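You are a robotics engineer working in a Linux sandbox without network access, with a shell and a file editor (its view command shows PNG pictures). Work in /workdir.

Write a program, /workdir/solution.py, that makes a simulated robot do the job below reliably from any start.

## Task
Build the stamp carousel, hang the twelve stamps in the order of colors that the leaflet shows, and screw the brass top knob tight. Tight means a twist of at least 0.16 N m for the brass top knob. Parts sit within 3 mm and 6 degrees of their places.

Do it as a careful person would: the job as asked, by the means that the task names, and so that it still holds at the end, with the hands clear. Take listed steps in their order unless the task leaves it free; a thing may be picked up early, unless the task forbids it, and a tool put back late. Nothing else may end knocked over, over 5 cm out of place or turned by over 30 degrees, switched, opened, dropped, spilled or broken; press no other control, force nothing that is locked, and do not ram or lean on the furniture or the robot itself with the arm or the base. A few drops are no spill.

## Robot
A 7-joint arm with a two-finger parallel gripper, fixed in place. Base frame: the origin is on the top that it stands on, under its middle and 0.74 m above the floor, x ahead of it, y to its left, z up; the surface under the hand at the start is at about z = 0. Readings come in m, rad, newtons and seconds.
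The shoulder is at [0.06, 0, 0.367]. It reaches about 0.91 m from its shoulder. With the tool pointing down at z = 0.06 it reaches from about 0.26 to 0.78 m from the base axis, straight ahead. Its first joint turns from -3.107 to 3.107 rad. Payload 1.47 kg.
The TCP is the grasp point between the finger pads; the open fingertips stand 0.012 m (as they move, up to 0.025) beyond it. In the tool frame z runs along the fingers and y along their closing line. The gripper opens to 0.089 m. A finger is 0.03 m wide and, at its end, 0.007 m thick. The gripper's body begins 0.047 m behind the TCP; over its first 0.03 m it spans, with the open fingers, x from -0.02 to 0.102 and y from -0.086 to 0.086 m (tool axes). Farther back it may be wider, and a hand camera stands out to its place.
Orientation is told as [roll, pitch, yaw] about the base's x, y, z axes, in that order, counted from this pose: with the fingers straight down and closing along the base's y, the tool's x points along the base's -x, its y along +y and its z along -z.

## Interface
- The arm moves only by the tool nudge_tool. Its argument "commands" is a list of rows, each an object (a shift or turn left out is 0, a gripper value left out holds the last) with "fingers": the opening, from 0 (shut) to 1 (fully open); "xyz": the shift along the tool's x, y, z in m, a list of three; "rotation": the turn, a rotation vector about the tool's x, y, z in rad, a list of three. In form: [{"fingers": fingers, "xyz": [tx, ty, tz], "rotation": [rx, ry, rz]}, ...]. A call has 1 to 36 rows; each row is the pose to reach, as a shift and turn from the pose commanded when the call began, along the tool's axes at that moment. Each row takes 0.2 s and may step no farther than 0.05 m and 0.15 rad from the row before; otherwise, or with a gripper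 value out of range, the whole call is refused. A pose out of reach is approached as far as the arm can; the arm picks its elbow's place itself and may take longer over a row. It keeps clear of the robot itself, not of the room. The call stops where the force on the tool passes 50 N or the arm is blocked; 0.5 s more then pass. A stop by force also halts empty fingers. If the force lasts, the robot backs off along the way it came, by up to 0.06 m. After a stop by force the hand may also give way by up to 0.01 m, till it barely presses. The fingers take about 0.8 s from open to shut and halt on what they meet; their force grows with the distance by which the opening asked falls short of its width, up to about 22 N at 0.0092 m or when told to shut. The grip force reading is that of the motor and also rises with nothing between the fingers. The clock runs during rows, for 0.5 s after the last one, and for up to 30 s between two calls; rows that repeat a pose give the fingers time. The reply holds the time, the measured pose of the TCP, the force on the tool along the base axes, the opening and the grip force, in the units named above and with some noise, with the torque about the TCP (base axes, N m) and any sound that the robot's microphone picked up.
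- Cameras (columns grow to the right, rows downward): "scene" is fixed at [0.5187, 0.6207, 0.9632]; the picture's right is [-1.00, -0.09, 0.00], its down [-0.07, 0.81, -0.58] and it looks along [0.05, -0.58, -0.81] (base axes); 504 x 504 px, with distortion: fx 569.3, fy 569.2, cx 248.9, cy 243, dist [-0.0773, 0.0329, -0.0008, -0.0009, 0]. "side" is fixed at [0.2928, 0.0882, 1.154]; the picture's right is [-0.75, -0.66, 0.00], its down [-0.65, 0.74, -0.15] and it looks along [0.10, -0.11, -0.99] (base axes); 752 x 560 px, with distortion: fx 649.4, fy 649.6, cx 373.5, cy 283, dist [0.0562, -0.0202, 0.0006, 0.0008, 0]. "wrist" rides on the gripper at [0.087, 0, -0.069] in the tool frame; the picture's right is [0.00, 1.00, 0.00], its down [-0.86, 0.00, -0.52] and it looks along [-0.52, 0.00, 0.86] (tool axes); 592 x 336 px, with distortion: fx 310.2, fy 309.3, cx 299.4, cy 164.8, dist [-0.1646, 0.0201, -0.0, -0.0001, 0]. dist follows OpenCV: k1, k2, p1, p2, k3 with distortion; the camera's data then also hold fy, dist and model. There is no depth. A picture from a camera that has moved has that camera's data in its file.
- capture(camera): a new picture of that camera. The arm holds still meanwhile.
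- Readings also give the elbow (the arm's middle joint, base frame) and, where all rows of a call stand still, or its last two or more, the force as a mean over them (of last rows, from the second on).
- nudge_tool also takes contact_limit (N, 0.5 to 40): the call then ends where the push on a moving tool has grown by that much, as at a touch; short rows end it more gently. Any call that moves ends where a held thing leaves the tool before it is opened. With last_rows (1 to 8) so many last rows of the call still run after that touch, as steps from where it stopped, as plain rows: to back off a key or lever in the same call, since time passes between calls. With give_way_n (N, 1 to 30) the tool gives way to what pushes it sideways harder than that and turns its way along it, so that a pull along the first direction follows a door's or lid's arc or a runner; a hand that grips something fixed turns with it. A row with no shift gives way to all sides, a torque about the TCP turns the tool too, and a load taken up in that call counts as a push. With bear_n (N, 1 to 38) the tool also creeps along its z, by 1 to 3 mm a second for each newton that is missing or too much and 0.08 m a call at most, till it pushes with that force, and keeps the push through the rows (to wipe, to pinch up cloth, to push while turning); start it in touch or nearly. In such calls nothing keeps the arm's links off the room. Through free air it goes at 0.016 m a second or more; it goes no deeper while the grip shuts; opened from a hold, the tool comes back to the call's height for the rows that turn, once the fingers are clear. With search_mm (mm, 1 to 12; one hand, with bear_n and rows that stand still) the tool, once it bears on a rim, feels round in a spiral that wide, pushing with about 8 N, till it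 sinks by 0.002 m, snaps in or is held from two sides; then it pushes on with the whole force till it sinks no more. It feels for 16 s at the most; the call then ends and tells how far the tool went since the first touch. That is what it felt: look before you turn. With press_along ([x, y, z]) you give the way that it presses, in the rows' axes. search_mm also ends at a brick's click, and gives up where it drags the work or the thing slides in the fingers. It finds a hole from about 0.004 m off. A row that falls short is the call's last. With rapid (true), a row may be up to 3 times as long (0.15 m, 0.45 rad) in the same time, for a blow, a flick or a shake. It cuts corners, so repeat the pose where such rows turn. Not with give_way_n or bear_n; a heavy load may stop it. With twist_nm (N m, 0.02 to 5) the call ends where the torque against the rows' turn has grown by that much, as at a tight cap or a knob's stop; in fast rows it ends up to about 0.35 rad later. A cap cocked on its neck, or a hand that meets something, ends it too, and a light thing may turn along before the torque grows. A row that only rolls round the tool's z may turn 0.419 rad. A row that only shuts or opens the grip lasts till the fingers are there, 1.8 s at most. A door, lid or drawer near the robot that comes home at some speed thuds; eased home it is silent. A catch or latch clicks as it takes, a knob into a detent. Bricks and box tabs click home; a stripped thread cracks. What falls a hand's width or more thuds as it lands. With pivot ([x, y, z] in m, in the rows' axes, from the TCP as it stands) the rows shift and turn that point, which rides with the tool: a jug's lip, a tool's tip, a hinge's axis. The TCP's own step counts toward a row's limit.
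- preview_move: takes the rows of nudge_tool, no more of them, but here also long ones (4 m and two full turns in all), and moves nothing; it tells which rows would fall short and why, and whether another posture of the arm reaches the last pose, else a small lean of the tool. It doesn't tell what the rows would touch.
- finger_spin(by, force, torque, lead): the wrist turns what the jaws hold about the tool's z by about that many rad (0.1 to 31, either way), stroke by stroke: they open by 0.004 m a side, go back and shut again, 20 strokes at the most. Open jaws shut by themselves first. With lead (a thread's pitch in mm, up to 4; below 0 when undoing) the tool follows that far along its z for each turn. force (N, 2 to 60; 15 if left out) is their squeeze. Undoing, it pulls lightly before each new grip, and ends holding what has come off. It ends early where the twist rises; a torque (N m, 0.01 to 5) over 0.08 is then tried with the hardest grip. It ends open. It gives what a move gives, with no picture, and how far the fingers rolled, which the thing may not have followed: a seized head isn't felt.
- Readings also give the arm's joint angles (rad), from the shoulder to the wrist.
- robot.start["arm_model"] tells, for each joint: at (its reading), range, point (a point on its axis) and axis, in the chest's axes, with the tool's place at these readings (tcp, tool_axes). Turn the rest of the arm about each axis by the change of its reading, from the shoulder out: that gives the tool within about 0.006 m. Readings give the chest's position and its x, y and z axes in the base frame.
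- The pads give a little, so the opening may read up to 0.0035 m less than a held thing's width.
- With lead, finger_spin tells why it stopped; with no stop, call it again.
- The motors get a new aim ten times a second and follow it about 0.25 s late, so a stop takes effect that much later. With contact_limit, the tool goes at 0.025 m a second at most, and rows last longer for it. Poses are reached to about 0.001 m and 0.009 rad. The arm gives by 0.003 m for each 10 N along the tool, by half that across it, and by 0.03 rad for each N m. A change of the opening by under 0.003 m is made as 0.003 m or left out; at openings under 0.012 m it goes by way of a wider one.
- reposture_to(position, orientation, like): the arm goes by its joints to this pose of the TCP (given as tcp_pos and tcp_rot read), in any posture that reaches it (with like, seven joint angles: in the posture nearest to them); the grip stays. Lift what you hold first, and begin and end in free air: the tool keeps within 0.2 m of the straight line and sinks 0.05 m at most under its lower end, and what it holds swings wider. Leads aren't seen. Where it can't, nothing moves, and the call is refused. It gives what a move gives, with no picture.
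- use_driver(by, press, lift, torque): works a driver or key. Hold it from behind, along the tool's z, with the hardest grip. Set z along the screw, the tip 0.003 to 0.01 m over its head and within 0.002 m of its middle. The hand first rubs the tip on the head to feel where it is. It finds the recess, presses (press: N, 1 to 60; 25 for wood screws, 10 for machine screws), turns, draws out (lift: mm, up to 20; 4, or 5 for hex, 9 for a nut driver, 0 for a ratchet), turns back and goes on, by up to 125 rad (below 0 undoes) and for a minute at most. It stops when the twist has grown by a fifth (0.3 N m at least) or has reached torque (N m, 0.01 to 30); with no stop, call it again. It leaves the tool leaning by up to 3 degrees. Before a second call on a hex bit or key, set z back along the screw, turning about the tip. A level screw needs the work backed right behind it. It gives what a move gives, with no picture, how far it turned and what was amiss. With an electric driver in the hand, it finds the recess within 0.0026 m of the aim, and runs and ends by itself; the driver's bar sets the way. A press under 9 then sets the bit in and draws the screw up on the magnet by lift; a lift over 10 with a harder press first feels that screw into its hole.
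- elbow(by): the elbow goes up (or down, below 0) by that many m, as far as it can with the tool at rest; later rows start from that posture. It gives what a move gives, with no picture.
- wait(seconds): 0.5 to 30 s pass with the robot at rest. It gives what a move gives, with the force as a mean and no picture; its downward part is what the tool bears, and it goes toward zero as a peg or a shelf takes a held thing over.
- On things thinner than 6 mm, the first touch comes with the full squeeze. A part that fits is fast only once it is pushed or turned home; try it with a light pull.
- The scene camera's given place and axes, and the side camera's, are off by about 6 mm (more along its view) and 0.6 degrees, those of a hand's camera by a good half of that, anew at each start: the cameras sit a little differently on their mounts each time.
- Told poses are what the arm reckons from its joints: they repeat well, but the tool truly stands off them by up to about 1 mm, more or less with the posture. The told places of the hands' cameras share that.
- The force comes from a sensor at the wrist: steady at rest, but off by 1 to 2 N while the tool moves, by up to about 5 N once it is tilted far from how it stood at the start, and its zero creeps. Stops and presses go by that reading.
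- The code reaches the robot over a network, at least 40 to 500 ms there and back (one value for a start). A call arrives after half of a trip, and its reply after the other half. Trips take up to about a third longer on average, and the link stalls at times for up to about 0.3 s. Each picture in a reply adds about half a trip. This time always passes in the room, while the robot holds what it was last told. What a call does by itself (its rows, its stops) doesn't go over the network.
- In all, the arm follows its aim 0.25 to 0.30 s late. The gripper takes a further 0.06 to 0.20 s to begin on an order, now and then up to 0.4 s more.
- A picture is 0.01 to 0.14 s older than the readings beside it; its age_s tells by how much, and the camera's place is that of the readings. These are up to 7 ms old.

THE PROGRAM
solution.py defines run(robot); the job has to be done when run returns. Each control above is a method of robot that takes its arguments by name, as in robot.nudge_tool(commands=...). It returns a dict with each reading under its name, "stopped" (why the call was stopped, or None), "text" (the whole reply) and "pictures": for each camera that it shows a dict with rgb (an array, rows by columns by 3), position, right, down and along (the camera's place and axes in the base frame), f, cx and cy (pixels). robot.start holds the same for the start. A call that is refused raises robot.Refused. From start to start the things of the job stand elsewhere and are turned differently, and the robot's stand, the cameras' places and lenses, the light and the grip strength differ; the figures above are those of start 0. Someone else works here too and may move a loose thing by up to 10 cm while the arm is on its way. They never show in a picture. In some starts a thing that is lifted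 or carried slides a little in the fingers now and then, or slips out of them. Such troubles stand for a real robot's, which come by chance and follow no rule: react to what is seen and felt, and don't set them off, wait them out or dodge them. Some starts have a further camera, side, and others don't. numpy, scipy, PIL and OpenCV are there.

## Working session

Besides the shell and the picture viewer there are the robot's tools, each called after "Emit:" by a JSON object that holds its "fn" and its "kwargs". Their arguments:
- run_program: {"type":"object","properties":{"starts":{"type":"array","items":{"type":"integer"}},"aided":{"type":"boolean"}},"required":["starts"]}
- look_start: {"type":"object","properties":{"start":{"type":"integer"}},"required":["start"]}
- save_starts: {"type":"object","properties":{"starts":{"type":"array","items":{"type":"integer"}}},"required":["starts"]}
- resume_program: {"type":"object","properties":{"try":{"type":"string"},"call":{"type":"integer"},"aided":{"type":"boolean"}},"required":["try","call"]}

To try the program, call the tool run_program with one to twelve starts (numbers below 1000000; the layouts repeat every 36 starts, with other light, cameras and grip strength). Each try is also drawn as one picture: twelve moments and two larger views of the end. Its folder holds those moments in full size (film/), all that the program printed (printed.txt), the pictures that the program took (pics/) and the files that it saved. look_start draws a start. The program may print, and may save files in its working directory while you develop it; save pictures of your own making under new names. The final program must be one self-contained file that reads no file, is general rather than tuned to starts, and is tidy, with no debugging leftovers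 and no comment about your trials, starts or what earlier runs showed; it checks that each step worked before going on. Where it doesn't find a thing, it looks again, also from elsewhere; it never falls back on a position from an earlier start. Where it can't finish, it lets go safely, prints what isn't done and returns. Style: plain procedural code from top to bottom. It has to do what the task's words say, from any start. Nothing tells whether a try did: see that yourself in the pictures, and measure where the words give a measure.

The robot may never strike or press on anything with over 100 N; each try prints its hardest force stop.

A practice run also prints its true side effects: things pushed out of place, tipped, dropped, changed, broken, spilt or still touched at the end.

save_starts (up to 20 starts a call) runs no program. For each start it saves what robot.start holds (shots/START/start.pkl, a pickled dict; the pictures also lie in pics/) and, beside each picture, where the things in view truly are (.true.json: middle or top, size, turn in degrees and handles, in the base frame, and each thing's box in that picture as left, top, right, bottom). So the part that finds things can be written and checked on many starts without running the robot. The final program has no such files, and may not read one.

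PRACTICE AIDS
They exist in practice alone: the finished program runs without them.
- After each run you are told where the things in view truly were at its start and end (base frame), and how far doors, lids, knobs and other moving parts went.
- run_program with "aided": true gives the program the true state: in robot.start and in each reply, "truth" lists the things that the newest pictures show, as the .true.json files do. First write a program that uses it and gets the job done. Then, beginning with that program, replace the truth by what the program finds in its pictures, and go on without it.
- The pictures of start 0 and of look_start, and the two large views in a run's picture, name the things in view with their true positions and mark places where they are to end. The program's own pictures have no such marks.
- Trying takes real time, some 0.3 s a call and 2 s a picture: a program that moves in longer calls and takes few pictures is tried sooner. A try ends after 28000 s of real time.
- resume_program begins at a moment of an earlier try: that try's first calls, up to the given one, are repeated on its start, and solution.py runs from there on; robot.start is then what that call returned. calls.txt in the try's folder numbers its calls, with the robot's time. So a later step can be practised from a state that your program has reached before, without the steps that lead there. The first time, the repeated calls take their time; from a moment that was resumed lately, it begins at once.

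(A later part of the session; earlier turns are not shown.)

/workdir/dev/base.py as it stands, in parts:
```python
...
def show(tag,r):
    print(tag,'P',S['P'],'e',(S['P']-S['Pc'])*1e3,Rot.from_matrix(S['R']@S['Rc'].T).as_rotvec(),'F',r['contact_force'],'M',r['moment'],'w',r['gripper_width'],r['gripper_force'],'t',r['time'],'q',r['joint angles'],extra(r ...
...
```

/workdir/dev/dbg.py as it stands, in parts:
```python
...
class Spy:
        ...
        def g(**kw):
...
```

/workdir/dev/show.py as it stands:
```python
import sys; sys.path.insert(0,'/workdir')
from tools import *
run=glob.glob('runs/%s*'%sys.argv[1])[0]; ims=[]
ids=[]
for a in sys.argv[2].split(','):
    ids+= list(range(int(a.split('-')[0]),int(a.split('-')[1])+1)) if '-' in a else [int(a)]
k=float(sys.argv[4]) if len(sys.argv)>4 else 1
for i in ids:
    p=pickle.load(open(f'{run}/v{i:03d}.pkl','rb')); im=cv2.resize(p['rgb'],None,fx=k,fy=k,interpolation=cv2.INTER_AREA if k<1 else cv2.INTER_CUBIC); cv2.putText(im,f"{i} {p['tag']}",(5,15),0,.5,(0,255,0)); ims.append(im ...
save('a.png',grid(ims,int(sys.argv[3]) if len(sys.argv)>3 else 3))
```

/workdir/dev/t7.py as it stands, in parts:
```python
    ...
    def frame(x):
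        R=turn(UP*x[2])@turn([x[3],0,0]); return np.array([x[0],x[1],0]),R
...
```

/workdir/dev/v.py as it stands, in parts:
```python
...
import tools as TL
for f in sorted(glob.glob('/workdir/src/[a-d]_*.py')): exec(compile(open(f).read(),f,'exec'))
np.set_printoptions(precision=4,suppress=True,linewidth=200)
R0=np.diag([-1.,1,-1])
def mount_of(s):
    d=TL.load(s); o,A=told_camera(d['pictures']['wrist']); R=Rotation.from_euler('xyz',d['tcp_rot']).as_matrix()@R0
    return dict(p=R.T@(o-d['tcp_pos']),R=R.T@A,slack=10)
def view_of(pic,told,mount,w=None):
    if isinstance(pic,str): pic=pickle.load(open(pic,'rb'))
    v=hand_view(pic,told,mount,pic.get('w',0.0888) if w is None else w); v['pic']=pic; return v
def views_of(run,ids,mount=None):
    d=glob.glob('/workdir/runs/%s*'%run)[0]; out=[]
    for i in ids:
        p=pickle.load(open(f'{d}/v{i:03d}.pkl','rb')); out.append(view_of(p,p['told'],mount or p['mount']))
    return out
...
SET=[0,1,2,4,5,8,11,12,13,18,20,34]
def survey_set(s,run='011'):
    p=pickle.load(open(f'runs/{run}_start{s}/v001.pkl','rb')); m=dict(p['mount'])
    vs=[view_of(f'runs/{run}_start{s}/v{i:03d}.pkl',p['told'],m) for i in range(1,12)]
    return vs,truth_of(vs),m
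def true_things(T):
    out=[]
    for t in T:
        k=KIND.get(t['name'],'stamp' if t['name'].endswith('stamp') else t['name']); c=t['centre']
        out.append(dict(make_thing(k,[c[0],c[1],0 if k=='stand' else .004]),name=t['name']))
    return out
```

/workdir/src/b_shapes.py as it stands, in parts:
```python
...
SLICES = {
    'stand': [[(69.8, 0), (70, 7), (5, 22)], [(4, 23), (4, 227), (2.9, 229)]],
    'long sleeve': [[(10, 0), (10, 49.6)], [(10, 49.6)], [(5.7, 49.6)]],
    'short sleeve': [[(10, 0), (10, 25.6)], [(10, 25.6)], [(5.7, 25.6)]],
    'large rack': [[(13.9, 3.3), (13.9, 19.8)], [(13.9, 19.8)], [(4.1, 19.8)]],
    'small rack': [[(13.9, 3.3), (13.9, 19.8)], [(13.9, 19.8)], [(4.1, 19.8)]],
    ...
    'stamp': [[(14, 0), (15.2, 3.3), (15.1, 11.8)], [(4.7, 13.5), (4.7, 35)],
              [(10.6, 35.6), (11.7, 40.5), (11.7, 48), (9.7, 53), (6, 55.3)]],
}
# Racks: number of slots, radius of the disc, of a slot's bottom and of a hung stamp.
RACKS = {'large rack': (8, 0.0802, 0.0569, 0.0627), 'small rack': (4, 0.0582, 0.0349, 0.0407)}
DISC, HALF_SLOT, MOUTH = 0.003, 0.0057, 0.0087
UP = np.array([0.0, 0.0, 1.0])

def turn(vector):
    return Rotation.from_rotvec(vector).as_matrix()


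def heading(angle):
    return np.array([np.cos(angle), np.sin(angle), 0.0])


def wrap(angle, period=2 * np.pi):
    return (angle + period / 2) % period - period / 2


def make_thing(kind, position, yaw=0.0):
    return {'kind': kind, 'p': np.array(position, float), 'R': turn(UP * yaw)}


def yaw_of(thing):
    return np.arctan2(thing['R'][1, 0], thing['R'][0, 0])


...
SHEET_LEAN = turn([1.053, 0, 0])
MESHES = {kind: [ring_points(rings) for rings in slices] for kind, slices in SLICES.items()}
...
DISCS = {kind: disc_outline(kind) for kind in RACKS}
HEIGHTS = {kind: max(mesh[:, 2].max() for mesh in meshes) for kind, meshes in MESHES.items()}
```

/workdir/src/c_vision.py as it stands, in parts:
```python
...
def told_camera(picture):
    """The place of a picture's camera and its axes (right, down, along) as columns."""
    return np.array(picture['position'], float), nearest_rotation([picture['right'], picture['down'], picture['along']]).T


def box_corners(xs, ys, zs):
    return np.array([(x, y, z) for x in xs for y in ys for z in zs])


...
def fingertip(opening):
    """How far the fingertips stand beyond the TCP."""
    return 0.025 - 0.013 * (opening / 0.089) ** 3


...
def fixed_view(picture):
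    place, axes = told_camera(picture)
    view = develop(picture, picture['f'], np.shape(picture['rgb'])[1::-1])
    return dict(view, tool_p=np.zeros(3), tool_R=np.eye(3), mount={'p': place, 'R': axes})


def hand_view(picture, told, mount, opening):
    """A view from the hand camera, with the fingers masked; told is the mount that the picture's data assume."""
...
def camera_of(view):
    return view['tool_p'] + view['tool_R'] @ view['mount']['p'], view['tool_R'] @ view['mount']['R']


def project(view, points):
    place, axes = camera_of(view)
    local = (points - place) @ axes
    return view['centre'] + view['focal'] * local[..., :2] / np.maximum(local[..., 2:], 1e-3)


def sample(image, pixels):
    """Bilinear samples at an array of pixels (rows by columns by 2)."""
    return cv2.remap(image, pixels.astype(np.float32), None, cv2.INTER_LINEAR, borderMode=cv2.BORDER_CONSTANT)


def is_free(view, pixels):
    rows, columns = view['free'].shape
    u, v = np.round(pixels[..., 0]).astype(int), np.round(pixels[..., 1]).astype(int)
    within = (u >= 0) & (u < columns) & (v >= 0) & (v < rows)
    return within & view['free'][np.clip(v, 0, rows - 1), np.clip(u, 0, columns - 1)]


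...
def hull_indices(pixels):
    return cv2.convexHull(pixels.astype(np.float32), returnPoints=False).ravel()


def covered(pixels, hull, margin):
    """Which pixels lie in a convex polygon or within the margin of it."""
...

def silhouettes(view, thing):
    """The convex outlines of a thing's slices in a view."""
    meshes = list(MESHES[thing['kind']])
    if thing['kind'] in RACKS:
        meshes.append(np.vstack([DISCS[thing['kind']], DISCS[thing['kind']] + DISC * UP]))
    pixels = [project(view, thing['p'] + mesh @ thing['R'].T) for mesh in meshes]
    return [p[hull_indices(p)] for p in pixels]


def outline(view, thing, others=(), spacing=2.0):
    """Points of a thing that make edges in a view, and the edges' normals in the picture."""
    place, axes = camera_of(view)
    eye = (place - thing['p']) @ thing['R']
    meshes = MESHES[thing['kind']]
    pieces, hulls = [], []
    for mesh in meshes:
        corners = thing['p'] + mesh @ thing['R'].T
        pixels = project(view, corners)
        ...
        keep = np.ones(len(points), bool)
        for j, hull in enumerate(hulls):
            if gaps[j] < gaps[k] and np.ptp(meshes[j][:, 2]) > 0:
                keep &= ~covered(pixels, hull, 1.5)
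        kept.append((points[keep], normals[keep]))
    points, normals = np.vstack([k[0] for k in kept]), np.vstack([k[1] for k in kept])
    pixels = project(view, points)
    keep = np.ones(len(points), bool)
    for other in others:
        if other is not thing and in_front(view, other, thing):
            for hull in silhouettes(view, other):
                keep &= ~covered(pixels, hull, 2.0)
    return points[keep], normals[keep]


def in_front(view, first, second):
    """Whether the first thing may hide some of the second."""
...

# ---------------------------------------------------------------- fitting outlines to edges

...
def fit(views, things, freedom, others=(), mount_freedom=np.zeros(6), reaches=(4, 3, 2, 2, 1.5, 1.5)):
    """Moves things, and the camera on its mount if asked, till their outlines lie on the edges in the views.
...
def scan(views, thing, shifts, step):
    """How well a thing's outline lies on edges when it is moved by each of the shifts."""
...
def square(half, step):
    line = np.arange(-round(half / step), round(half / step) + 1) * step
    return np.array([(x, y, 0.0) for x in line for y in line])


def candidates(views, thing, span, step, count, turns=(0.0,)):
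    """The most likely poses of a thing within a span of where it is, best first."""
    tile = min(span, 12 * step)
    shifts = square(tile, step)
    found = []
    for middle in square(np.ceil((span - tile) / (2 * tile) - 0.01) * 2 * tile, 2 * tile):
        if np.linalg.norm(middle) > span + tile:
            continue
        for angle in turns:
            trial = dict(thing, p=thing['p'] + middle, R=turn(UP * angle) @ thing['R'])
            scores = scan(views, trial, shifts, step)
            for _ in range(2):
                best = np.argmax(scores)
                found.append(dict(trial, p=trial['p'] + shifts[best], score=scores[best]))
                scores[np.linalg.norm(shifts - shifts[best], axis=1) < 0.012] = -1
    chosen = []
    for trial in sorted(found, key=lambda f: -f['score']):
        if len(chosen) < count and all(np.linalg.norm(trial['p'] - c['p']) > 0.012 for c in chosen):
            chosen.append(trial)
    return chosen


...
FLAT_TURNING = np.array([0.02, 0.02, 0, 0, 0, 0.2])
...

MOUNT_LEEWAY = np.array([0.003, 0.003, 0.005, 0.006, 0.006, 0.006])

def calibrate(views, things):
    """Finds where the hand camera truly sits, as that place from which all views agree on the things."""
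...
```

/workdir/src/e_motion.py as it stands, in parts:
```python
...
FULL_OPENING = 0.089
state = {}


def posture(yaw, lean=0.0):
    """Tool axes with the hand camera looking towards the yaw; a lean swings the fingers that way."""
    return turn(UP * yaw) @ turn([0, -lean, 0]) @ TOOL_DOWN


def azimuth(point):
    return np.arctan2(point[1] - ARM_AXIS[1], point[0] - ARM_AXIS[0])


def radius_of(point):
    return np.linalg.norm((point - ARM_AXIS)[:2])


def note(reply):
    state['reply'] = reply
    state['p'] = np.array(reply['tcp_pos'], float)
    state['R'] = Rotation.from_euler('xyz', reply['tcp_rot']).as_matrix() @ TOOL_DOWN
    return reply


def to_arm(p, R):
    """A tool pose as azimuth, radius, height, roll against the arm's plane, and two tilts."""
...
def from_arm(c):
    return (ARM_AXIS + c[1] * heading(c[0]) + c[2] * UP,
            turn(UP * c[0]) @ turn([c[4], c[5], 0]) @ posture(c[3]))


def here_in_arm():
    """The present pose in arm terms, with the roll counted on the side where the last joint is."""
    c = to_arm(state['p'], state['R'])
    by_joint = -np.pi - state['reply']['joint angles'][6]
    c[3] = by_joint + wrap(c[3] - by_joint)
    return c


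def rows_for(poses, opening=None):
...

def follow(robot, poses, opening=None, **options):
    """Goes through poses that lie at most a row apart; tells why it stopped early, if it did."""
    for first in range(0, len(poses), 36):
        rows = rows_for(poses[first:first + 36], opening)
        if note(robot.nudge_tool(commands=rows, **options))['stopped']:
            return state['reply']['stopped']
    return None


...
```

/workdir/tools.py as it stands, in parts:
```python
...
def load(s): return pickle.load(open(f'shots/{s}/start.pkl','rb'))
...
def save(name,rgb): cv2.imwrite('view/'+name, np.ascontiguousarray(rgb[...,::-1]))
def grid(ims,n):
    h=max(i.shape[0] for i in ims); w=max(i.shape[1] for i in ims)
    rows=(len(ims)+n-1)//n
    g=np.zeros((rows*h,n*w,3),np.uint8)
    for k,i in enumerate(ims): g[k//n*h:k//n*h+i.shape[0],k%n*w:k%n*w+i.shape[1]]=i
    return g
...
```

```bash
cd /workdir && cat > src/d_finding.py <<'E'

# ---------------------------------------------------------------- the leaflet

def on_sheet(leaflet, x, y):
    """Points of the leaflet's sheet, counted from the middle of its lower edge."""
    axes = leaflet['R'] @ SHEET_LEAN
    return leaflet['p'] + x[..., None] * axes[:, 0] + y[..., None] * axes[:, 1]


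def drawn_panels(views, leaflet):
    """How much darker the middles of a sheet's twelve panels are than their sides."""
    x, y = np.meshgrid(np.linspace(-0.15, 0.15, 4), np.linspace(0.045, 0.215, 3))
    dx, dy = np.meshgrid(np.r_[-0.046, -0.042, np.linspace(-0.02, 0.02, 5), 0.042, 0.046], np.linspace(-0.02, 0.02, 5))
    points = on_sheet(leaflet, x.reshape(-1, 1) + dx.ravel(), y.reshape(-1, 1) + dy.ravel())
    middle = np.abs(dx.ravel()) < 0.03
    contrasts = []
    for view in views:
        pixels = project(view, points)
        tones = sample(view['tone'], pixels).min(2)[is_free(view, pixels).all(1)]
        if len(tones):
            contrasts += list(np.clip(np.percentile(tones[:, ~middle], 25, axis=1) - tones[:, middle].mean(1), -0.05, 0.1))
    return sum(contrasts) / (len(contrasts) + 6) / 0.1


def find_leaflet(views, centre):
    """The leaflet, standing anywhere about the centre with its face to the robot's side; None if it isn't seen."""
    guess = make_thing('leaflet', centre, np.arctan2(centre[1], centre[0]) - np.pi / 2)
    found = candidates(views, guess, 0.5, 0.016, 30, np.arange(-2.0, 2.0, 0.07))
    for leaflet in found:
        fit(views, [leaflet], FLAT_TURNING, reaches=(12, 8, 6, 4, 3, 2))
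        leaflet['score'] = leaflet['match'] * drawn_panels(views, leaflet)
    return sorted(found, key=lambda leaflet: -leaflet['score'])
E
cat > dev/t8.py <<'E'
exec(open('/workdir/dev/v.py').read())
import time
cal=pickle.load(open('dev/cal11.pkl','rb'))
for s in SET:
    vs,T,m=survey_set(s); x=cal[s][1]; t0=time.time()
    for use in (vs[:4],vs[:4]+vs[8:10]):
      out=[]; cs=find_leaflet(use,vs[0]['tool_p']*[1,1,0]); far=[t for t in cs if np.linalg.norm(t['p'][:2]-x[:2])>.03]
      for t in cs[:1]+far[:2]:
        out.append('%.2f/%.2f(%.0f,%.0f)'%(t['score'],t['match'],1000*np.linalg.norm(t['p'][:2]-x[:2]),np.degrees(wrap(yaw_of(t)-x[2]))))
      print(s,*out,'%.1fs'%(time.time()-t0),end=' | ')
    print()
E
python dev/t8.py
```

```text
0 0.31/0.45(1,-1) -0.01/0.13(698,-72) -0.02/0.11(641,-59) 3.8s | 0 0.33/0.45(1,-1) -0.02/0.50(994,90) -0.02/0.56(971,90) 8.3s | 
1 0.44/0.64(3,0) -0.01/0.21(961,168) -0.01/0.21(949,168) 3.5s | 1 0.44/0.60(2,0) -0.01/0.21(961,168) -0.01/0.21(949,168) 7.7s | 
2 0.61/0.84(2,0) -0.01/0.29(712,-1) -0.01/0.11(641,164) 3.7s | 2 0.65/0.84(2,0) -0.00/0.11(699,136) -0.01/0.29(712,-1) 7.9s | 
4 0.51/0.72(3,-0) -0.00/0.22(529,96) -0.01/0.15(690,164) 3.3s | 4 0.54/0.70(3,-0) -0.00/0.24(537,91) -0.02/0.23(604,124) 7.6s | 
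5 0.46/0.65(4,-0) -0.01/0.18(407,103) -0.02/0.17(762,-2) 3.7s | 5 0.53/0.69(3,0) -0.02/0.25(389,82) -0.02/0.27(391,80) 8.0s | 
8 0.27/0.39(5,-2) -0.00/0.08(483,82) -0.01/0.17(429,103) 3.4s | 8 0.29/0.40(5,-2) -0.02/0.22(396,91) -0.02/0.55(958,90) 7.6s | 
11 0.43/0.65(4,-1) 0.10/0.39(35,2) -0.01/0.15(895,54) 3.0s | 11 0.43/0.60(5,-2) -0.01/0.15(895,54) -0.01/0.18(774,3) 7.0s | 
12 0.50/0.72(7,0) 0.01/0.52(299,1) -0.01/0.33(800,167) 3.1s | 12 0.60/0.80(6,0) -0.01/0.17(782,169) -0.01/0.19(758,4) 7.0s | 
13 0.55/0.79(5,-0) -0.02/0.56(988,91) -0.02/0.27(527,-1) 3.3s | 13 0.58/0.75(5,-0) -0.01/0.62(832,-0) -0.01/0.19(367,80) 7.2s | 
18 0.45/0.68(14,0) -0.01/0.17(728,11) -0.01/0.18(771,7) 3.1s | 18 0.47/0.64(14,0) -0.00/0.18(727,11) -0.01/0.18(771,7) 6.9s | 
20 0.45/0.63(10,0) -0.01/0.62(821,-1) -0.01/0.17(750,4) 3.4s | 20 0.37/0.51(7,0) -0.01/0.60(821,-1) -0.01/0.15(751,4) 7.1s | 
34 0.42/0.59(8,1) -0.01/0.63(790,0) -0.02/0.25(385,79) 3.1s | 34 0.43/0.56(8,1) -0.01/0.60(790,0) -0.01/0.18(389,83) 6.9s | 
```

```bash
cd /workdir && python - <<'E'
s=open('src/d_finding.py').read()
s=s.replace("""    return sorted(found, key=lambda leaflet: -leaflet['score'])
""","""    best = max(found, key=lambda leaflet: leaflet['score'])
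    return best if best['score'] > 0.12 else None


PLAN_PLACE, PLAN_RADIUS = (0.151, 0.047), 70


def plan_picture(view, leaflet):
    \"\"\"The leaflet's round drawing from above, seen square-on at two pixels a millimetre; None if it isn't seen.\"\"\"
    x, y = np.meshgrid(np.arange(-150, 151) / 2000, np.arange(150, -151, -1) / 2000)
    pixels = project(view, on_sheet(leaflet, PLAN_PLACE[0] + x, PLAN_PLACE[1] + y))
    sheet = sample(view['rgb'], pixels)
    distance = np.hypot(*np.mgrid[-80:81, -80:81]) / PLAN_RADIUS
    rings = np.array([(170, 120, 40), (25, 25, 25), (110, 110, 110), (210, 210, 210)], np.float32)
    pattern = cv2.GaussianBlur(rings[np.searchsorted([0.175, 0.46, 1.0], distance)], (0, 0), 2)
    likeness = cv2.matchTemplate(sheet, pattern, cv2.TM_CCOEFF_NORMED)
    row, column = np.unravel_index(np.argmax(likeness), likeness.shape)
    window = np.s_[row:row + 161, column:column + 161]
    print(likeness.max(),row-70,column-70)
    if likeness.max() < 0.6 or not is_free(view, pixels[window][distance < 0.9]).all():
        return None
    return sheet[window]
""")
open('src/d_finding.py','w').write(s)
E
cat > dev/t9.py <<'E'
exec(open('/workdir/dev/v.py').read())
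cal=pickle.load(open('dev/cal11.pkl','rb')); ims=[]; C={}; keep={}
for s in SET:
    vs,T,m=survey_set(s); m.update(cal[s][0])
    lf=find_leaflet(vs[:4],vs[0]['tool_p']*[1,1,0]); keep[s]=lf
    im=plan_picture(vs[10],lf); ims.append(cv2.resize(im.astype(np.uint8),None,fx=1.8,fy=1.8) if im is not None else np.zeros((9,9,3),np.uint8))
pickle.dump(keep,open('dev/lf11.pkl','wb'))
TL.save('a.png',TL.grid(ims,6))
E
python dev/t9.py
```

```text
0.89818436 -2 0
0.8874486 -1 0
0.91581434 0 -1
0.900597 -1 0
0.88582647 -2 -1
0.90398806 0 0
0.8971356 0 1
0.8954624 1 1
0.9061275 0 1
0.8855035 1 0
0.8957427 0 0
0.90479445 0 0
```

View /workdir/view/a.png

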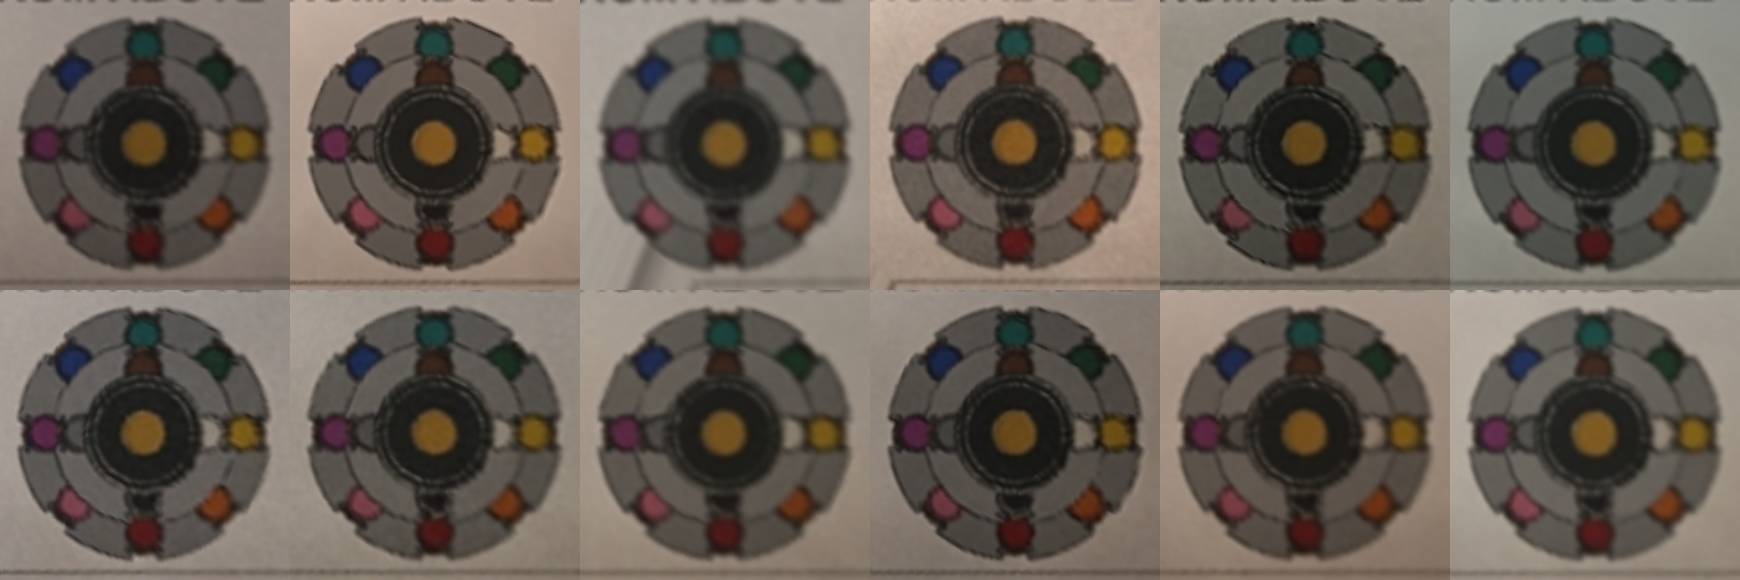

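```bash
cd /workdir && sed -i '/print(likeness.max/d' src/d_finding.py && cat > dev/t10.py <<'E'
exec(open('/workdir/dev/v.py').read())
cal=pickle.load(open('dev/cal11.pkl','rb')); LF=pickle.load(open('dev/lf11.pkl','rb'))
N='red orange yellow green teal blue purple pink black white brown grey'.split()
def head(v,t):
    pl,ax=camera_of(v); g=square(.007,.001); g=g[np.linalg.norm(g,axis=1)<.0071]
    px=project(v,t['p']+.046*t['R'][:,2]+g@ax.T); 
    if not is_free(v,px).all(): return None
    return np.median(sample(v['rgb'],px[None])[0],0)
H=[];Dd=[];W=[]
for s in SET:
    vs,T,m=survey_set(s); m.update(cal[s][0]); th={t['name'].split()[0]:t for t in true_things(T) if t['kind']=='stamp'}
    th['grey']=make_thing('stamp',2*th['green']['p']-th['blue']['p'])
    im=plan_picture(vs[10],LF[s]); d=[]
    for k in range(12):
        a,r=(k*np.pi/4,.79) if k<8 else ((k-8)*np.pi/2,.53)
        c=80+70*r*np.array([np.sin(a),np.cos(a)]); d.append(np.median(sample(im,(c+square(3,1)[:,:2])[None])[0],0))
    Dd.append(d)
    for i in (1,8,9):
        h=[head(vs[i],th[n]) for n in N]; H.append([x if x is not None else np.full(3,np.nan) for x in h]); W.append(np.median(vs[i]['rgb'][vs[i]['free']],0))
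H=np.array(H); Dd=np.array(Dd); W=np.array(W)
print(np.round(W[1::3]).astype(int).tolist())
def feat(c): 
    l=np.log(c+12); l=l-np.nanmean(l,1,keepdims=True); return np.stack([l.mean(2),l[...,0]-l[...,1],l[...,2]-l[...,1]],2)
for n,a,b,c,d,e,f in zip(N,np.nanmean(H,0),Dd.mean(0),np.nanmean(feat(H),0),np.nanstd(feat(H),0),feat(Dd).mean(0),feat(Dd).std(0)): print('%7s'%n,a.round(),b.round(),c.round(2),d.round(2),e.round(2),f.round(2))
E
python dev/t10.py
```

```text
[[136, 105, 79], [139, 110, 78], [110, 90, 67], [164, 129, 92], [129, 104, 75], [111, 95, 77], [118, 95, 77], [130, 109, 80], [149, 122, 88], [119, 95, 70], [137, 105, 75], [134, 110, 81]]
    red [139.  35.  37.] [77. 24. 24.] [-0.45  1.02  0.14] [0.05 0.03 0.01] [-0.3   0.71  0.1 ] [0.02 0.02 0.02]
 orange [204. 110.  41.] [112.  54.  25.] [ 0.01  0.43 -0.72] [0.02 0.01 0.03] [ 0.01  0.44 -0.47] [0.02 0.02 0.03]
 yellow [209. 172.  45.] [120.  89.  23.] [ 0.18  0.05 -1.07] [0.02 0.01 0.04] [ 0.17  0.08 -0.94] [0.02 0.01 0.04]
  green [ 58. 109.  80.] [29. 48. 34.] [-0.18 -0.68 -0.16] [0.04 0.04 0.01] [-0.31 -0.57 -0.16] [0.02 0.02 0.01]
   teal [ 37. 110. 108.] [28. 66. 61.] [-0.21 -1.04  0.1 ] [0.05 0.04 0.01] [-0.07 -0.85  0.05] [0.01 0.02 0.01]
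   blue [ 62.  94. 173.] [31. 43. 78.] [ 0.02 -0.49  0.66] [0.05 0.04 0.03] [-0.1  -0.44  0.61] [0.02 0.01 0.02]
 purple [152.  75. 135.] [88. 40. 68.] [0.14 0.49 0.63] [0.03 0.01 0.01] [0.12 0.46 0.54] [0.01 0.01 0.01]
   pink [201. 119. 144.] [120.  63.  71.] [0.39 0.35 0.28] [0.02 0.01 0.01] [0.35 0.38 0.21] [0.01 0.01 0.01]
  black [51. 49. 49.] [28. 25. 24.] [-0.58 -0.1   0.1 ] [0.06 0.01 0.01] [-0.56 -0.11  0.07] [0.02 0.02 0.02]
  white [204. 199. 193.] [135. 124. 110.] [ 0.64 -0.11  0.08] [0.04 0.01 0.01] [ 0.71 -0.11  0.  ] [0.02 0.   0.01]
  brown [106.  72.  53.] [57. 38. 29.] [-0.25  0.2  -0.15] [0.02 0.02 0.01] [-0.24  0.15 -0.08] [0.01 0.01 0.01]
   grey [135. 134. 136.] [75. 71. 67.] [ 0.29 -0.13  0.12] [0.02 0.01 0.01] [ 0.23 -0.14  0.07] [0.02 0.01 0.01]
```

```bash
cd /workdir && python - <<'E'
s=open('src/b_shapes.py').read()
s=s.replace("""(9.7, 53), (6, 55.3)]],
}""","""(9.7, 53), (6, 55.3)]],
}
SLICES['head'] = SLICES['stamp'][2:]""")
s=s.replace("RACKS = {'large rack': (8, 0.0802, 0.0569, 0.0627), 'small rack': (4, 0.0582, 0.0349, 0.0407)}","RACKS = {'large rack': (8, 0.0802, 0.0569, 0.063), 'small rack': (4, 0.0582, 0.0349, 0.041)}")
s=s.replace("UP = np.array([0.0, 0.0, 1.0])","HEAD_UNDERSIDE, ROD_TOP, TRAY_FLOOR = 0.0356, 0.229, 0.004\nUP = np.array([0.0, 0.0, 1.0])")
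s+='''RADII = {kind: RACKS[kind][1] if kind in RACKS else max(mesh[:, 0].max() for mesh in meshes) for kind, meshes in MESHES.items()}


def pitch_of(kind):
    return 2 * np.pi / RACKS[kind][0]


def middle_of(thing):
    return thing['p'] + HEIGHTS[thing['kind']] / 2 * thing['R'][:, 2]


def is_upright(thing):
    return thing['R'][2, 2] > 0.95
'''
open('src/b_shapes.py','w').write(s)

s=open('src/c_vision.py').read()
a=s.index('def silhouettes('); b=s.index('def outline(')
s=s[:a]+'''def hidden(view, points, thing):
    """Which points a thing hides in a view."""
    place, axes = camera_of(view)
    meshes = list(MESHES[thing['kind']])
    if thing['kind'] in RACKS:
        meshes.append(np.vstack([DISCS[thing['kind']], DISCS[thing['kind']] + DISC * UP]))
    pixels, behind = project(view, points), np.zeros(len(points), bool)
    for mesh in meshes:
        corners = thing['p'] + mesh @ thing['R'].T
        nearest = ((corners - place) @ axes[:, 2]).min()
        hull = project(view, corners)
        if nearest > 0.01 and np.all(hull.max(0) > pixels.min(0)) and np.all(hull.min(0) < pixels.max(0)):
            behind |= (covered(pixels, hull[hull_indices(hull)], 2.0) & ((points - place) @ axes[:, 2] > nearest)
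                       & (points[:, 2] < corners[:, 2].max()))
    return behind


'''+s[b:]
a=s.index("    pixels = project(view, points)\n    keep = np.ones(len(points), bool)\n    for other in others:"); b=s.index('# ---------------------------------------------------------------- fitting')
s=s[:a]+'''    for other in others:
        if len(points) and other is not thing and np.linalg.norm((other['p'] - thing['p'])[:2]) < 0.25:
            keep = ~hidden(view, points, other)
            points, normals = points[keep], normals[keep]
    return points, normals


'''+s[b:]
a=s.index('def candidates('); b=s.index('MOUNT_LEEWAY =')
s=s[:a]+'''def candidates(views, thing, span, step, count, turns=(0.0,), known=()):
    """The most likely poses of a thing within a span of where it is, best first, apart from known things."""
    tile = min(span, 12 * step)
    shifts = square(tile, step)
    found = []
    for middle in square(np.ceil((span - tile) / (2 * tile) - 0.01) * 2 * tile, 2 * tile):
        if np.linalg.norm(middle) > span + tile:
            continue
        places = middle_of(thing) + middle + shifts
        taken = sum(np.linalg.norm((places - middle_of(other))[:, :2], axis=1) < RADII[other['kind']] + 0.005 for other in known)
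        for angle in turns:
            R = turn(UP * angle) @ thing['R']
            trial = dict(thing, R=R, p=middle_of(thing) + middle - HEIGHTS[thing['kind']] / 2 * R[:, 2])
            scores = scan(views, trial, shifts, step) - taken
            for _ in range(min(count, 4)):
                best = np.argmax(scores)
                found.append(dict(trial, p=trial['p'] + shifts[best], score=scores[best]))
                scores[np.linalg.norm(shifts - shifts[best], axis=1) < 0.02] = -1
    chosen = []
    for trial in sorted(found, key=lambda f: -f['score']):
        if len(chosen) < count and all(np.linalg.norm(middle_of(trial) - middle_of(c)) > 0.015 for c in chosen):
            chosen.append(trial)
    return chosen


FLAT = np.array([0.02, 0.02, 0, 0, 0, 0])
FLAT_TURNING = np.array([0.02, 0.02, 0, 0, 0, 0.2])
FALLEN = np.array([0.02, 0.02, 0.001, 0.03, 0.03, 0.2])


def freedom_of(thing):
    if not is_upright(thing):
        return FALLEN
    return FLAT_TURNING if thing['kind'] in RACKS else FLAT


def settle(views, thing, others=(), span=0.004):
    """A copy of a thing, fitted to the views near where it is believed to be."""
    turns = (0.0,) if is_upright(thing) else np.linspace(-0.3, 0.3, 7)
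    if thing['kind'] in RACKS:
        turns = np.arange(-0.5, 0.5, 0.05 / pitch_of(thing['kind'])) * pitch_of(thing['kind'])
    best = candidates(views, thing, span, 0.001 if span < 0.013 and len(turns) == 1 else 0.002, 1, turns)[0]
    fit(views, [best], freedom_of(thing), [other for other in others if other is not thing])
    return best


'''+s[b:]
open('src/c_vision.py','w').write(s)

s=open('src/d_finding.py').read()
s='''

LEAST_MATCH = dict({kind: 0.55 for kind in SLICES}, dish=0.4)
# A round part on its side: how far its axis is turned from the vertical, and the height of its foot's middle.
ON_ITS_SIDE = {'stamp': (1.67, 0.0156), 'long sleeve': (np.pi / 2, 0.01), 'short sleeve': (np.pi / 2, 0.01), 'knob': (np.pi / 2, 0.014)}


def is_seen(thing):
    return thing['match'] > LEAST_MATCH[thing['kind']]


def discover(views, kind, centre, span, count, known, fallen=False):
    """Up to so many things of a kind within a span of the centre that aren't among the known ones, clearest first."""
    guess = make_thing(kind, [centre[0], centre[1], 0 if kind == 'stand' else TRAY_FLOOR])
    turns = np.arange(0, pitch_of(kind), 0.13) if kind in RACKS else (0.0,)
    found = candidates(views, guess, span, 0.006 if RADII[kind] > 0.05 else 0.004, count + 4, turns, known)
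    if fallen and kind in ON_ITS_SIDE:
        tilt, height = ON_ITS_SIDE[kind]
        guess = dict(guess, p=np.array([centre[0], centre[1], height + TRAY_FLOOR / 2]), R=turn([0, tilt, 0]))
        found += candidates(views, guess, span, 0.004, count + 4, np.arange(0, 2 * np.pi, np.pi / 12), known)
    for thing in found:
        fit(views, [thing], freedom_of(thing), known)
    accepted = []
    for thing in sorted(filter(is_seen, found), key=lambda t: -t['match'] - t['score']):
        if all(np.linalg.norm((middle_of(thing) - middle_of(other))[:2]) > 0.8 * (RADII[kind] + RADII[other['kind']])
               for other in accepted + list(known)):
            accepted.append(thing)
    return accepted[:count]


# ---------------------------------------------------------------- colours

def head_colour(views, stamp):
    """The logarithm of a stamp head's colour; None if no view shows it."""
    colours = []
    for view in views:
        pixels = project(view, stamp['p'] + 0.046 * stamp['R'][:, 2] + square(0.005, 0.001) @ camera_of(view)[1].T)
        if is_free(view, pixels).all():
            colours.append(np.median(sample(view['rgb'], pixels[None])[0], 0))
    return np.log(np.median(colours, 0) + 12) if colours else None


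def colour_gaps(first, second):
    """How unlike each of the first colours is to each of the second; brightness counts less than hue."""
    gaps = np.array(first)[:, None] - np.array(second)[None]
    return np.linalg.norm(gaps - 0.65 * gaps.mean(2, keepdims=True), axis=2)

'''+s+'''

def plan_colours(picture):
    """The colours in the drawing, counter-clockwise: eight on the large rack, then four on the small one."""
    spots = [(k * np.pi / 4, 0.79) for k in range(8)] + [(k * np.pi / 2, 0.53) for k in range(4)]
    middles = np.array([80 + PLAN_RADIUS * radius * np.array([np.sin(angle), np.cos(angle)]) for angle, radius in spots])
    return np.log(np.median(sample(picture, middles[:, None] + square(3, 1)[:, :2]), 1) + 12)
'''
open('src/d_finding.py','w').write(s)

s=open('src/e_motion.py').read()
a=s.index('def follow(')
s=s[:a]+'''def holding():
    return next((thing for thing in state['things'] if thing['where'] == 'hand'), None)


def in_world(held):
    """A held thing's pose is kept in the tool frame; this gives a copy of it in the base frame."""
    return dict(held, p=state['p'] + state['R'] @ held['p'], R=state['R'] @ held['R'])


def check_grip():
    held = holding()
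    if held is not None and state['reply']['gripper_width'] < 0.6 * GRIPS[held['kind']][0]:
        held.update(in_world(held), where='lost')
        raise Trouble(f"the {held['name']} slipped out of the fingers")


def follow(robot, poses, opening=None, **options):
    """Goes through poses that lie at most a row apart; tells whether it got to the last one."""
    for first in range(0, len(poses), 36):
        part = poses[first:first + 36]
        note(robot.nudge_tool(commands=rows_for(part, opening), **options))
        check_grip()
        if state['reply']['stopped'] or np.linalg.norm(state['p'] - part[-1][0]) > 0.004:
            return False
    return True


def spaced(curve, step, legs=1):
    """Poses along a curve (a function of 0 to 1), close enough for rows, with a gentle start and end."""
    marks = np.linspace(0, 1, 8 * legs + 1)
    probe = [curve(s) for s in marks]
    cost = [max(np.linalg.norm(b[0] - a[0]) / step, Rotation.from_matrix(a[1].T @ b[1]).magnitude() / 0.135, 1e-6)
            for a, b in zip(probe, probe[1:])]
    ends = np.r_[0, np.cumsum(cost)]
    count = int(np.ceil(ends[-1]))
    strides = np.r_[0.5, np.ones(count - 1), 0.5] if count > 2 else np.ones(count)
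    return [curve(s) for s in np.interp(np.cumsum(strides) / strides.sum() * ends[-1], ends, marks)]


def straight(start, end, step):
    spin = Rotation.from_matrix(end[1] @ start[1].T).as_rotvec()
    return spaced(lambda s: (start[0] + s * (end[0] - start[0]), turn(s * spin) @ start[1]), step)


def through(stations, step):
    """Poses along a path whose stations are given in arm terms."""
    marks = np.linspace(0, 1, len(stations))
    return spaced(lambda s: from_arm([np.interp(s, marks, column) for column in np.transpose(stations)]), step, len(stations) - 1)


def line(robot, p, R=None, step=0.03, **options):
    """Moves the tool along a straight line."""
    goal = np.array(p, float), state['R'] if R is None else R
    return follow(robot, straight((state['p'], state['R']), goal, step), **options)


def set_fingers(robot, opening):
    return note(robot.nudge_tool(commands=[{'fingers': opening / FULL_OPENING}]))['gripper_width']


def start_up(robot):
    """Notes the first readings and where the hand camera is told to sit on the tool."""
    state.clear()
    note(robot.start)
    place, axes = told_camera(robot.start['pictures']['wrist'])
    state['told'] = {'p': state['R'].T @ (place - state['p']), 'R': state['R'].T @ axes}
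    state.update(mount=dict(state['told'], slack=10), things=[], stand=None, leaflet=None)


def look(robot):
    """Takes a picture with the hand camera."""
    picture = robot.capture(camera='wrist')['pictures']['wrist']
    return hand_view(picture, state['told'], state['mount'], state['reply']['gripper_width'])


def aimed(target, yaw, slant, distance):
    """The tool pose whose camera looks at a target towards the yaw, slanted from the vertical, from a distance."""
    R = posture(yaw, slant + 0.1 - np.arccos(state['told']['R'][2, 2]))
    place = target + distance * (np.cos(slant) * UP - np.sin(slant) * heading(yaw))
    return place - R @ state['told']['p'], R
'''
s=s.replace('''state = {}
''','''# For each part: its width in the fingers, their opening round it, the lowest height on it that they may reach,
# and the lean of the hand that suits its place.
GRIPS = {
    'long sleeve': (0.020, 0.038, 0.020, 0.63), 'short sleeve': (0.020, 0.038, 0.008, 0.1),
    'large rack': (0.028, 0.046, 0.005, 0.68), 'small rack': (0.028, 0.046, 0.005, 0.58),
    'dish': (0.018, 0.034, 0.010, 0.0), 'knob': (0.028, 0.046, 0.004, 0.0), 'stamp': (0.0234, 0.040, 0.0385, 0.2),
}
state = {}


class Trouble(Exception):
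    """A step didn't go as planned."""
''')
open('src/e_motion.py','w').write(s)
E
cat > src/f_room.py <<'E'


# ---------------------------------------------------------------- keeping clear of things

SHOULDER = np.array([0.06, 0.0, 0.367])
ABOVE_LOOSE_THINGS = 0.06


def surface_points(kind):
    """Points all over a part, about 6 mm apart."""
    profiles = [np.array(rings) / 1000 for rings in SLICES[kind]]
    if kind in RACKS:
        profiles.append(np.array([(0.02, DISC), (RACKS[kind][1], DISC)]))
    points = []
    for profile in profiles:
        for lower, upper in zip(profile, profile[1:]):
            for r, z in np.linspace(lower, upper, int(np.linalg.norm(upper - lower) / 0.008) + 2):
                points += [r * heading(a) + z * UP for a in np.linspace(0, 2 * np.pi, int(r / 0.0014) + 4, endpoint=False)]
    return np.array(points)


SURFACES = {kind: surface_points(kind) for kind in SLICES}
SURFACES['leaflet'] = box_corners(np.linspace(-0.211, 0.211, 30), np.linspace(0, 0.304, 22), [0]) @ SHEET_LEAN.T
# The edges of the plate that the arm stands on.
ROBOT_PLATE = np.vstack([box_corners([0.138], np.linspace(-0.128, 0.22, 60), [0.07, 0.085, 0.1]),
                         box_corners(np.linspace(-0.135, 0.138, 46), [-0.128, 0.22], [0.07, 0.085, 0.1])])


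def hand_blocks(opening):
    """The hand as blocks in the tool frame, each from its lowest to its highest corner; the fingers come first."""
    tip, inner = fingertip(opening), opening / 2
    finger = np.array([[(-0.015, inner, tip - 0.010), (0.015, inner + 0.009, tip)],
                       [(-0.015, inner, tip - 0.045), (0.015, inner + 0.014, tip - 0.008)],
                       [(-0.016, inner, tip - 0.060), (0.016, inner + 0.028, tip - 0.037)],
                       [(-0.020, inner, -0.077), (0.020, 0.055 + 0.35 * opening, tip - 0.05)]])
    body = np.array([[(-0.022, -0.05, -0.077), (0.022, 0.05, -0.047)], [(-0.03, -0.05, -0.11), (0.03, 0.05, -0.077)],
                     [(-0.04, -0.05, -0.17), (0.04, 0.05, -0.11)], [(-0.057, -0.016, -0.122), (-0.03, 0.016, -0.085)],
                     [(0.06, -0.023, -0.10), (0.102, 0.023, -0.067)], [(0.03, -0.023, -0.13), (0.112, 0.023, -0.085)],
                     [(-0.05, -0.05, -0.21), (0.05, 0.05, -0.17)], [(-0.085, -0.085, -0.31), (0.085, 0.085, -0.21)]])
    return np.vstack([np.stack([finger, np.sort(finger * (1, -1, 1), 1)], 1).reshape(-1, 2, 3), body])


def hand_corners(p, R, blocks):
    return p + np.where(box_corners(*[(0, 1)] * 3)[None], blocks[:, 1:], blocks[:, :1]).reshape(-1, 3) @ R.T


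def things_at(*places):
    return [thing for thing in state['things'] if thing['where'] in places]


def in_sight():
    """Everything that is known to stand on the table."""
    return things_at('table', 'stand', 'rack') + [state['stand']] * (state['stand'] is not None)


def cloud(things):
    return np.vstack([thing['p'] + SURFACES[thing['kind']] @ thing['R'].T for thing in things] + [np.zeros((0, 3))])


def obstacles(but=()):
    things = in_sight() + [state['leaflet']] * (state['leaflet'] is not None)
    return np.vstack([cloud([thing for thing in things if not any(thing is other for other in but)]), ROBOT_PLATE])


def room(p, R, opening, points, held=None):
    """The gap between points and the hand at a pose, with what it holds; at most 0.1."""
    local = (points - p) @ R
    local = local[np.all((local > (-0.2, -0.2, -0.36)) & (local < (0.2, 0.2, 0.16)), 1)]
    gaps = [0.1]
    if len(local):
        gaps += [np.sqrt((np.maximum(np.maximum(low - local, local - high), 0) ** 2).sum(1).min()) for low, high in hand_blocks(opening)]
        if held is not None:
            own = (local - middle_of(held)) @ held['R']
            gaps.append(np.hypot(np.maximum(np.hypot(own[:, 0], own[:, 1]) - RADII[held['kind']], 0),
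                                 np.maximum(np.abs(own[:, 2]) - HEIGHTS[held['kind']] / 2, 0)).min())
    return min(gaps)


def room_to_walls(p, R, opening):
    """The gap between the hand and the table, or the walls that may stand right behind the leaflet and at its far end."""
    corners = hand_corners(p, R, hand_blocks(opening)[4:])
    gaps = [corners[:, 2].min() - 0.006]
    leaflet = state['leaflet']
    if leaflet is not None:
        local = (corners - leaflet['p']) @ leaflet['R']
        away = -np.sign((state['stand']['p'] - leaflet['p']) @ leaflet['R'][:, 0])
        gaps += [0.165 - local[:, 1].max(), 0.235 - (away * local[:, 0]).max()]
    return min(gaps)


def within_reach(p, R):
    wrist = p - 0.247 * R[:, 2] - SHOULDER
    along = wrist @ R[:, 2]
    return (np.hypot(along, np.linalg.norm(wrist - along * R[:, 2]) - 0.076) < 0.638 and np.hypot(wrist[0], wrist[1]) > 0.215
            and 0.7 - 2 * np.pi < to_arm(p, R)[3] < -0.28)


def best_plan(plans, points):
    """The plan with the best mix of a low cost and room for the hand; None if none can be carried out.

    A plan has a 'cost', the 'poses' that it goes through and the fingers' 'opening'."""
    best, lowest = None, np.inf
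    for plan in sorted(plans, key=lambda plan: plan['cost']):
        if plan['cost'] < lowest and all(within_reach(*pose) for pose in plan['poses']):
            gap = min(min(room(*pose, plan['opening'], points), room_to_walls(*pose, plan['opening'])) for pose in plan['poses'])
            total = plan['cost'] + 0.03 / np.clip(gap, 0.001, 0.03) - 1
            if gap > 0.002 and total < lowest:
                best, lowest = dict(plan, room=gap), total
    return best


def lowest_point(p, R, opening, held):
    heights = hand_corners(p, R, hand_blocks(opening))[:, 2]
    if held is not None:
        heights = np.r_[heights, p[2] + cloud([held]) @ R[2]]
    return heights.min()


def restore_posture(robot):
    """Brings the elbow back over the line from the shoulder to the hand."""
    c = here_in_arm()
    try:
        note(robot.reposture_to(position=state['reply']['tcp_pos'], orientation=state['reply']['tcp_rot'],
                                like=[float(c[0]), -0.2, 0.0, 2.3, 0.0, 1.0, float(np.clip(-np.pi - c[3], -3, 3))]))
    except robot.Refused:
        return
    check_grip()


def route(p, R, opening, floor):
    """Stations in arm terms from here to a pose, raised as far as it takes to pass over what is in the way."""
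    held, points = holding(), obstacles()
    stations = np.linspace(here_in_arm(), to_arm(p, R), 13)
    for c in stations:
        c[2] += max(floor + 0.02 - lowest_point(*from_arm(c), opening, held), 0)
        while c[2] < 0.42 and room(*from_arm(c), opening, points, held) < 0.025:
            c[2] += 0.015
    heights = np.max([np.r_[stations[1:, 2], 0], stations[:, 2], np.r_[0, stations[:-1, 2]]], 0)
    stations[:, 2] = np.minimum(np.maximum.accumulate(heights), np.maximum.accumulate(heights[::-1])[::-1])
    return stations


def travel(robot, p, R, opening=None):
    """Takes the hand to a pose: up, round the arm's axis and down."""
    widest = max(state['reply']['gripper_width'], opening or 0)
    floor = ABOVE_LOOSE_THINGS if state['stand'] is not None and state['stand']['where'] == 'table' else ROD_TOP
    step = 0.042 if holding() is None else 0.032
    for attempt in range(3):
        stations = route(p, R, widest, floor)
        if abs(state['reply']['joint angles'][2]) > 0.7 or attempt > 0:
            line(robot, from_arm(stations[0])[0] + 0.025 * UP)
            restore_posture(robot)
            stations = route(p, R, widest, floor)
        here, first, last = (state['p'], state['R']), from_arm(stations[0]), from_arm(stations[-1])
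        poses = straight(here, first, step) * bool(first[0][2] > here[0][2] + 0.002) + through(stations, step)
        if follow(robot, poses + straight(last, (p, R), step) * bool(last[0][2] > p[2] + 0.0005), opening):
            return
        if state['reply']['stopped']:
            raise Trouble(f"the arm was stopped on its way: {state['reply']['stopped']}")
    raise Trouble("the arm can't get to where it has to be")
E
cat > src/g_looking.py <<'E'


# ---------------------------------------------------------------- looking round

def look_at(robot, target, yaw, slant=0.5, distance=0.31):
    """Takes a picture of a place, looking as nearly towards the yaw as there is room for; None if there is none."""
    held = holding()
    opening = FULL_OPENING if held is None else None
    plans = [{'cost': abs(change) + 8 * farther + abs(flatter), 'opening': FULL_OPENING,
              'poses': [aimed(target, yaw + change, slant + flatter, distance + farther)]}
             for change in np.arange(-12, 12) * np.pi / 12 for farther in (0, 0.05, 0.12) for flatter in (0, 0.25, 0.5)]
    plan = best_plan(plans, obstacles())
    if plan is None:
        return None
    travel(robot, *plan['poses'][0], opening)
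    return look(robot)


def look_twice(robot, target, rolls=(-1.1, -2.5), **options):
    """Pictures of a place from two sides."""
    rolls = sorted(rolls, key=lambda roll: abs(roll - here_in_arm()[3]))
    views = [look_at(robot, target, azimuth(target) + roll, **options) for roll in rolls]
    return [view for view in views if view is not None]


def arrange():
    """Puts what is on the carousel where the stand and the racks' turns say that it is."""
    for thing in things_at('stand'):
        thing['p'] = state['stand']['p'] * (1, 1, 0) + thing['seat'] * UP
    for stamp in things_at('rack'):
        stamp.update(p=hanging_place(stamp['rack'], slot_angle(stamp)), R=np.eye(3))


def slot_angle(stamp):
    return yaw_of(stamp['rack']) + stamp['slot'] * pitch_of(stamp['rack']['kind'])


def hanging_place(rack, angle):
    return rack['p'] + RACKS[rack['kind']][3] * heading(angle) + (DISC - HEAD_UNDERSIDE) * UP


def carousel():
    return things_at('stand', 'rack') + [in_world(held) for held in things_at('hand')]


def stand_in(views, span):
    """The stand as the views show it within a span of where it was; None if they don't."""
    stand = state['stand']
    racks = [thing for thing in things_at('stand') if thing['kind'] == 'large rack']
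    guide = racks[0] if racks else stand
    turns = np.arange(0, np.pi / 4, 0.1) if racks else (0.0,)
    found = []
    for guess in candidates(views, guide, span, 0.004, 4, turns):
        shift = guess['p'] - guide['p']
        others = [dict(thing, p=thing['p'] + shift) for thing in things_at('stand')] + [in_world(held) for held in things_at('hand')]
        found.append(settle(views, dict(stand, p=stand['p'] + shift), others, 0.005))
    best = max(found, key=lambda thing: thing['match'])
    return best if best['match'] > 0.5 else None


def measure_rod(robot):
    """Takes the stand's place from two near pictures of its rod, and gives them; finds the stand first if it has gone."""
    stand = state['stand']
    for attempt in range(4):
        if attempt > 0 or stand['where'] == 'lost':
            stand['where'] = 'lost'
            views = look_twice(robot, stand['p'] + 0.1 * UP, (-1.1 - attempt, -2.5 - attempt), distance=0.36 + 0.04 * attempt)
            found = stand_in(views, 0.15 + 0.05 * attempt)
            if found is None:
                continue
            stand.update(p=found['p'], where='table')
            arrange()
        views = look_twice(robot, stand['p'] + 0.17 * UP, distance=0.23 if holding() is None else 0.28)
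        found = settle(views, stand, carousel(), 0.008)
        if all(settle([view], found, carousel(), 0.002)['match'] > 0.5 for view in views):
            stand['p'] = found['p']
            arrange()
            return views
    raise Trouble("the stand can't be found")


def look_round(robot):
    """Finds the stand and the leaflet, and gives four pictures, all round, from over the stand."""
    pictures = robot.start['pictures']
    views = [fixed_view(pictures[name]) for name in pictures if name != 'wrist']
    views.append(hand_view(pictures['wrist'], state['told'], state['mount'], state['reply']['gripper_width']))
    line(robot, [*state['p'][:2], 0.38])
    for attempt in range(4):
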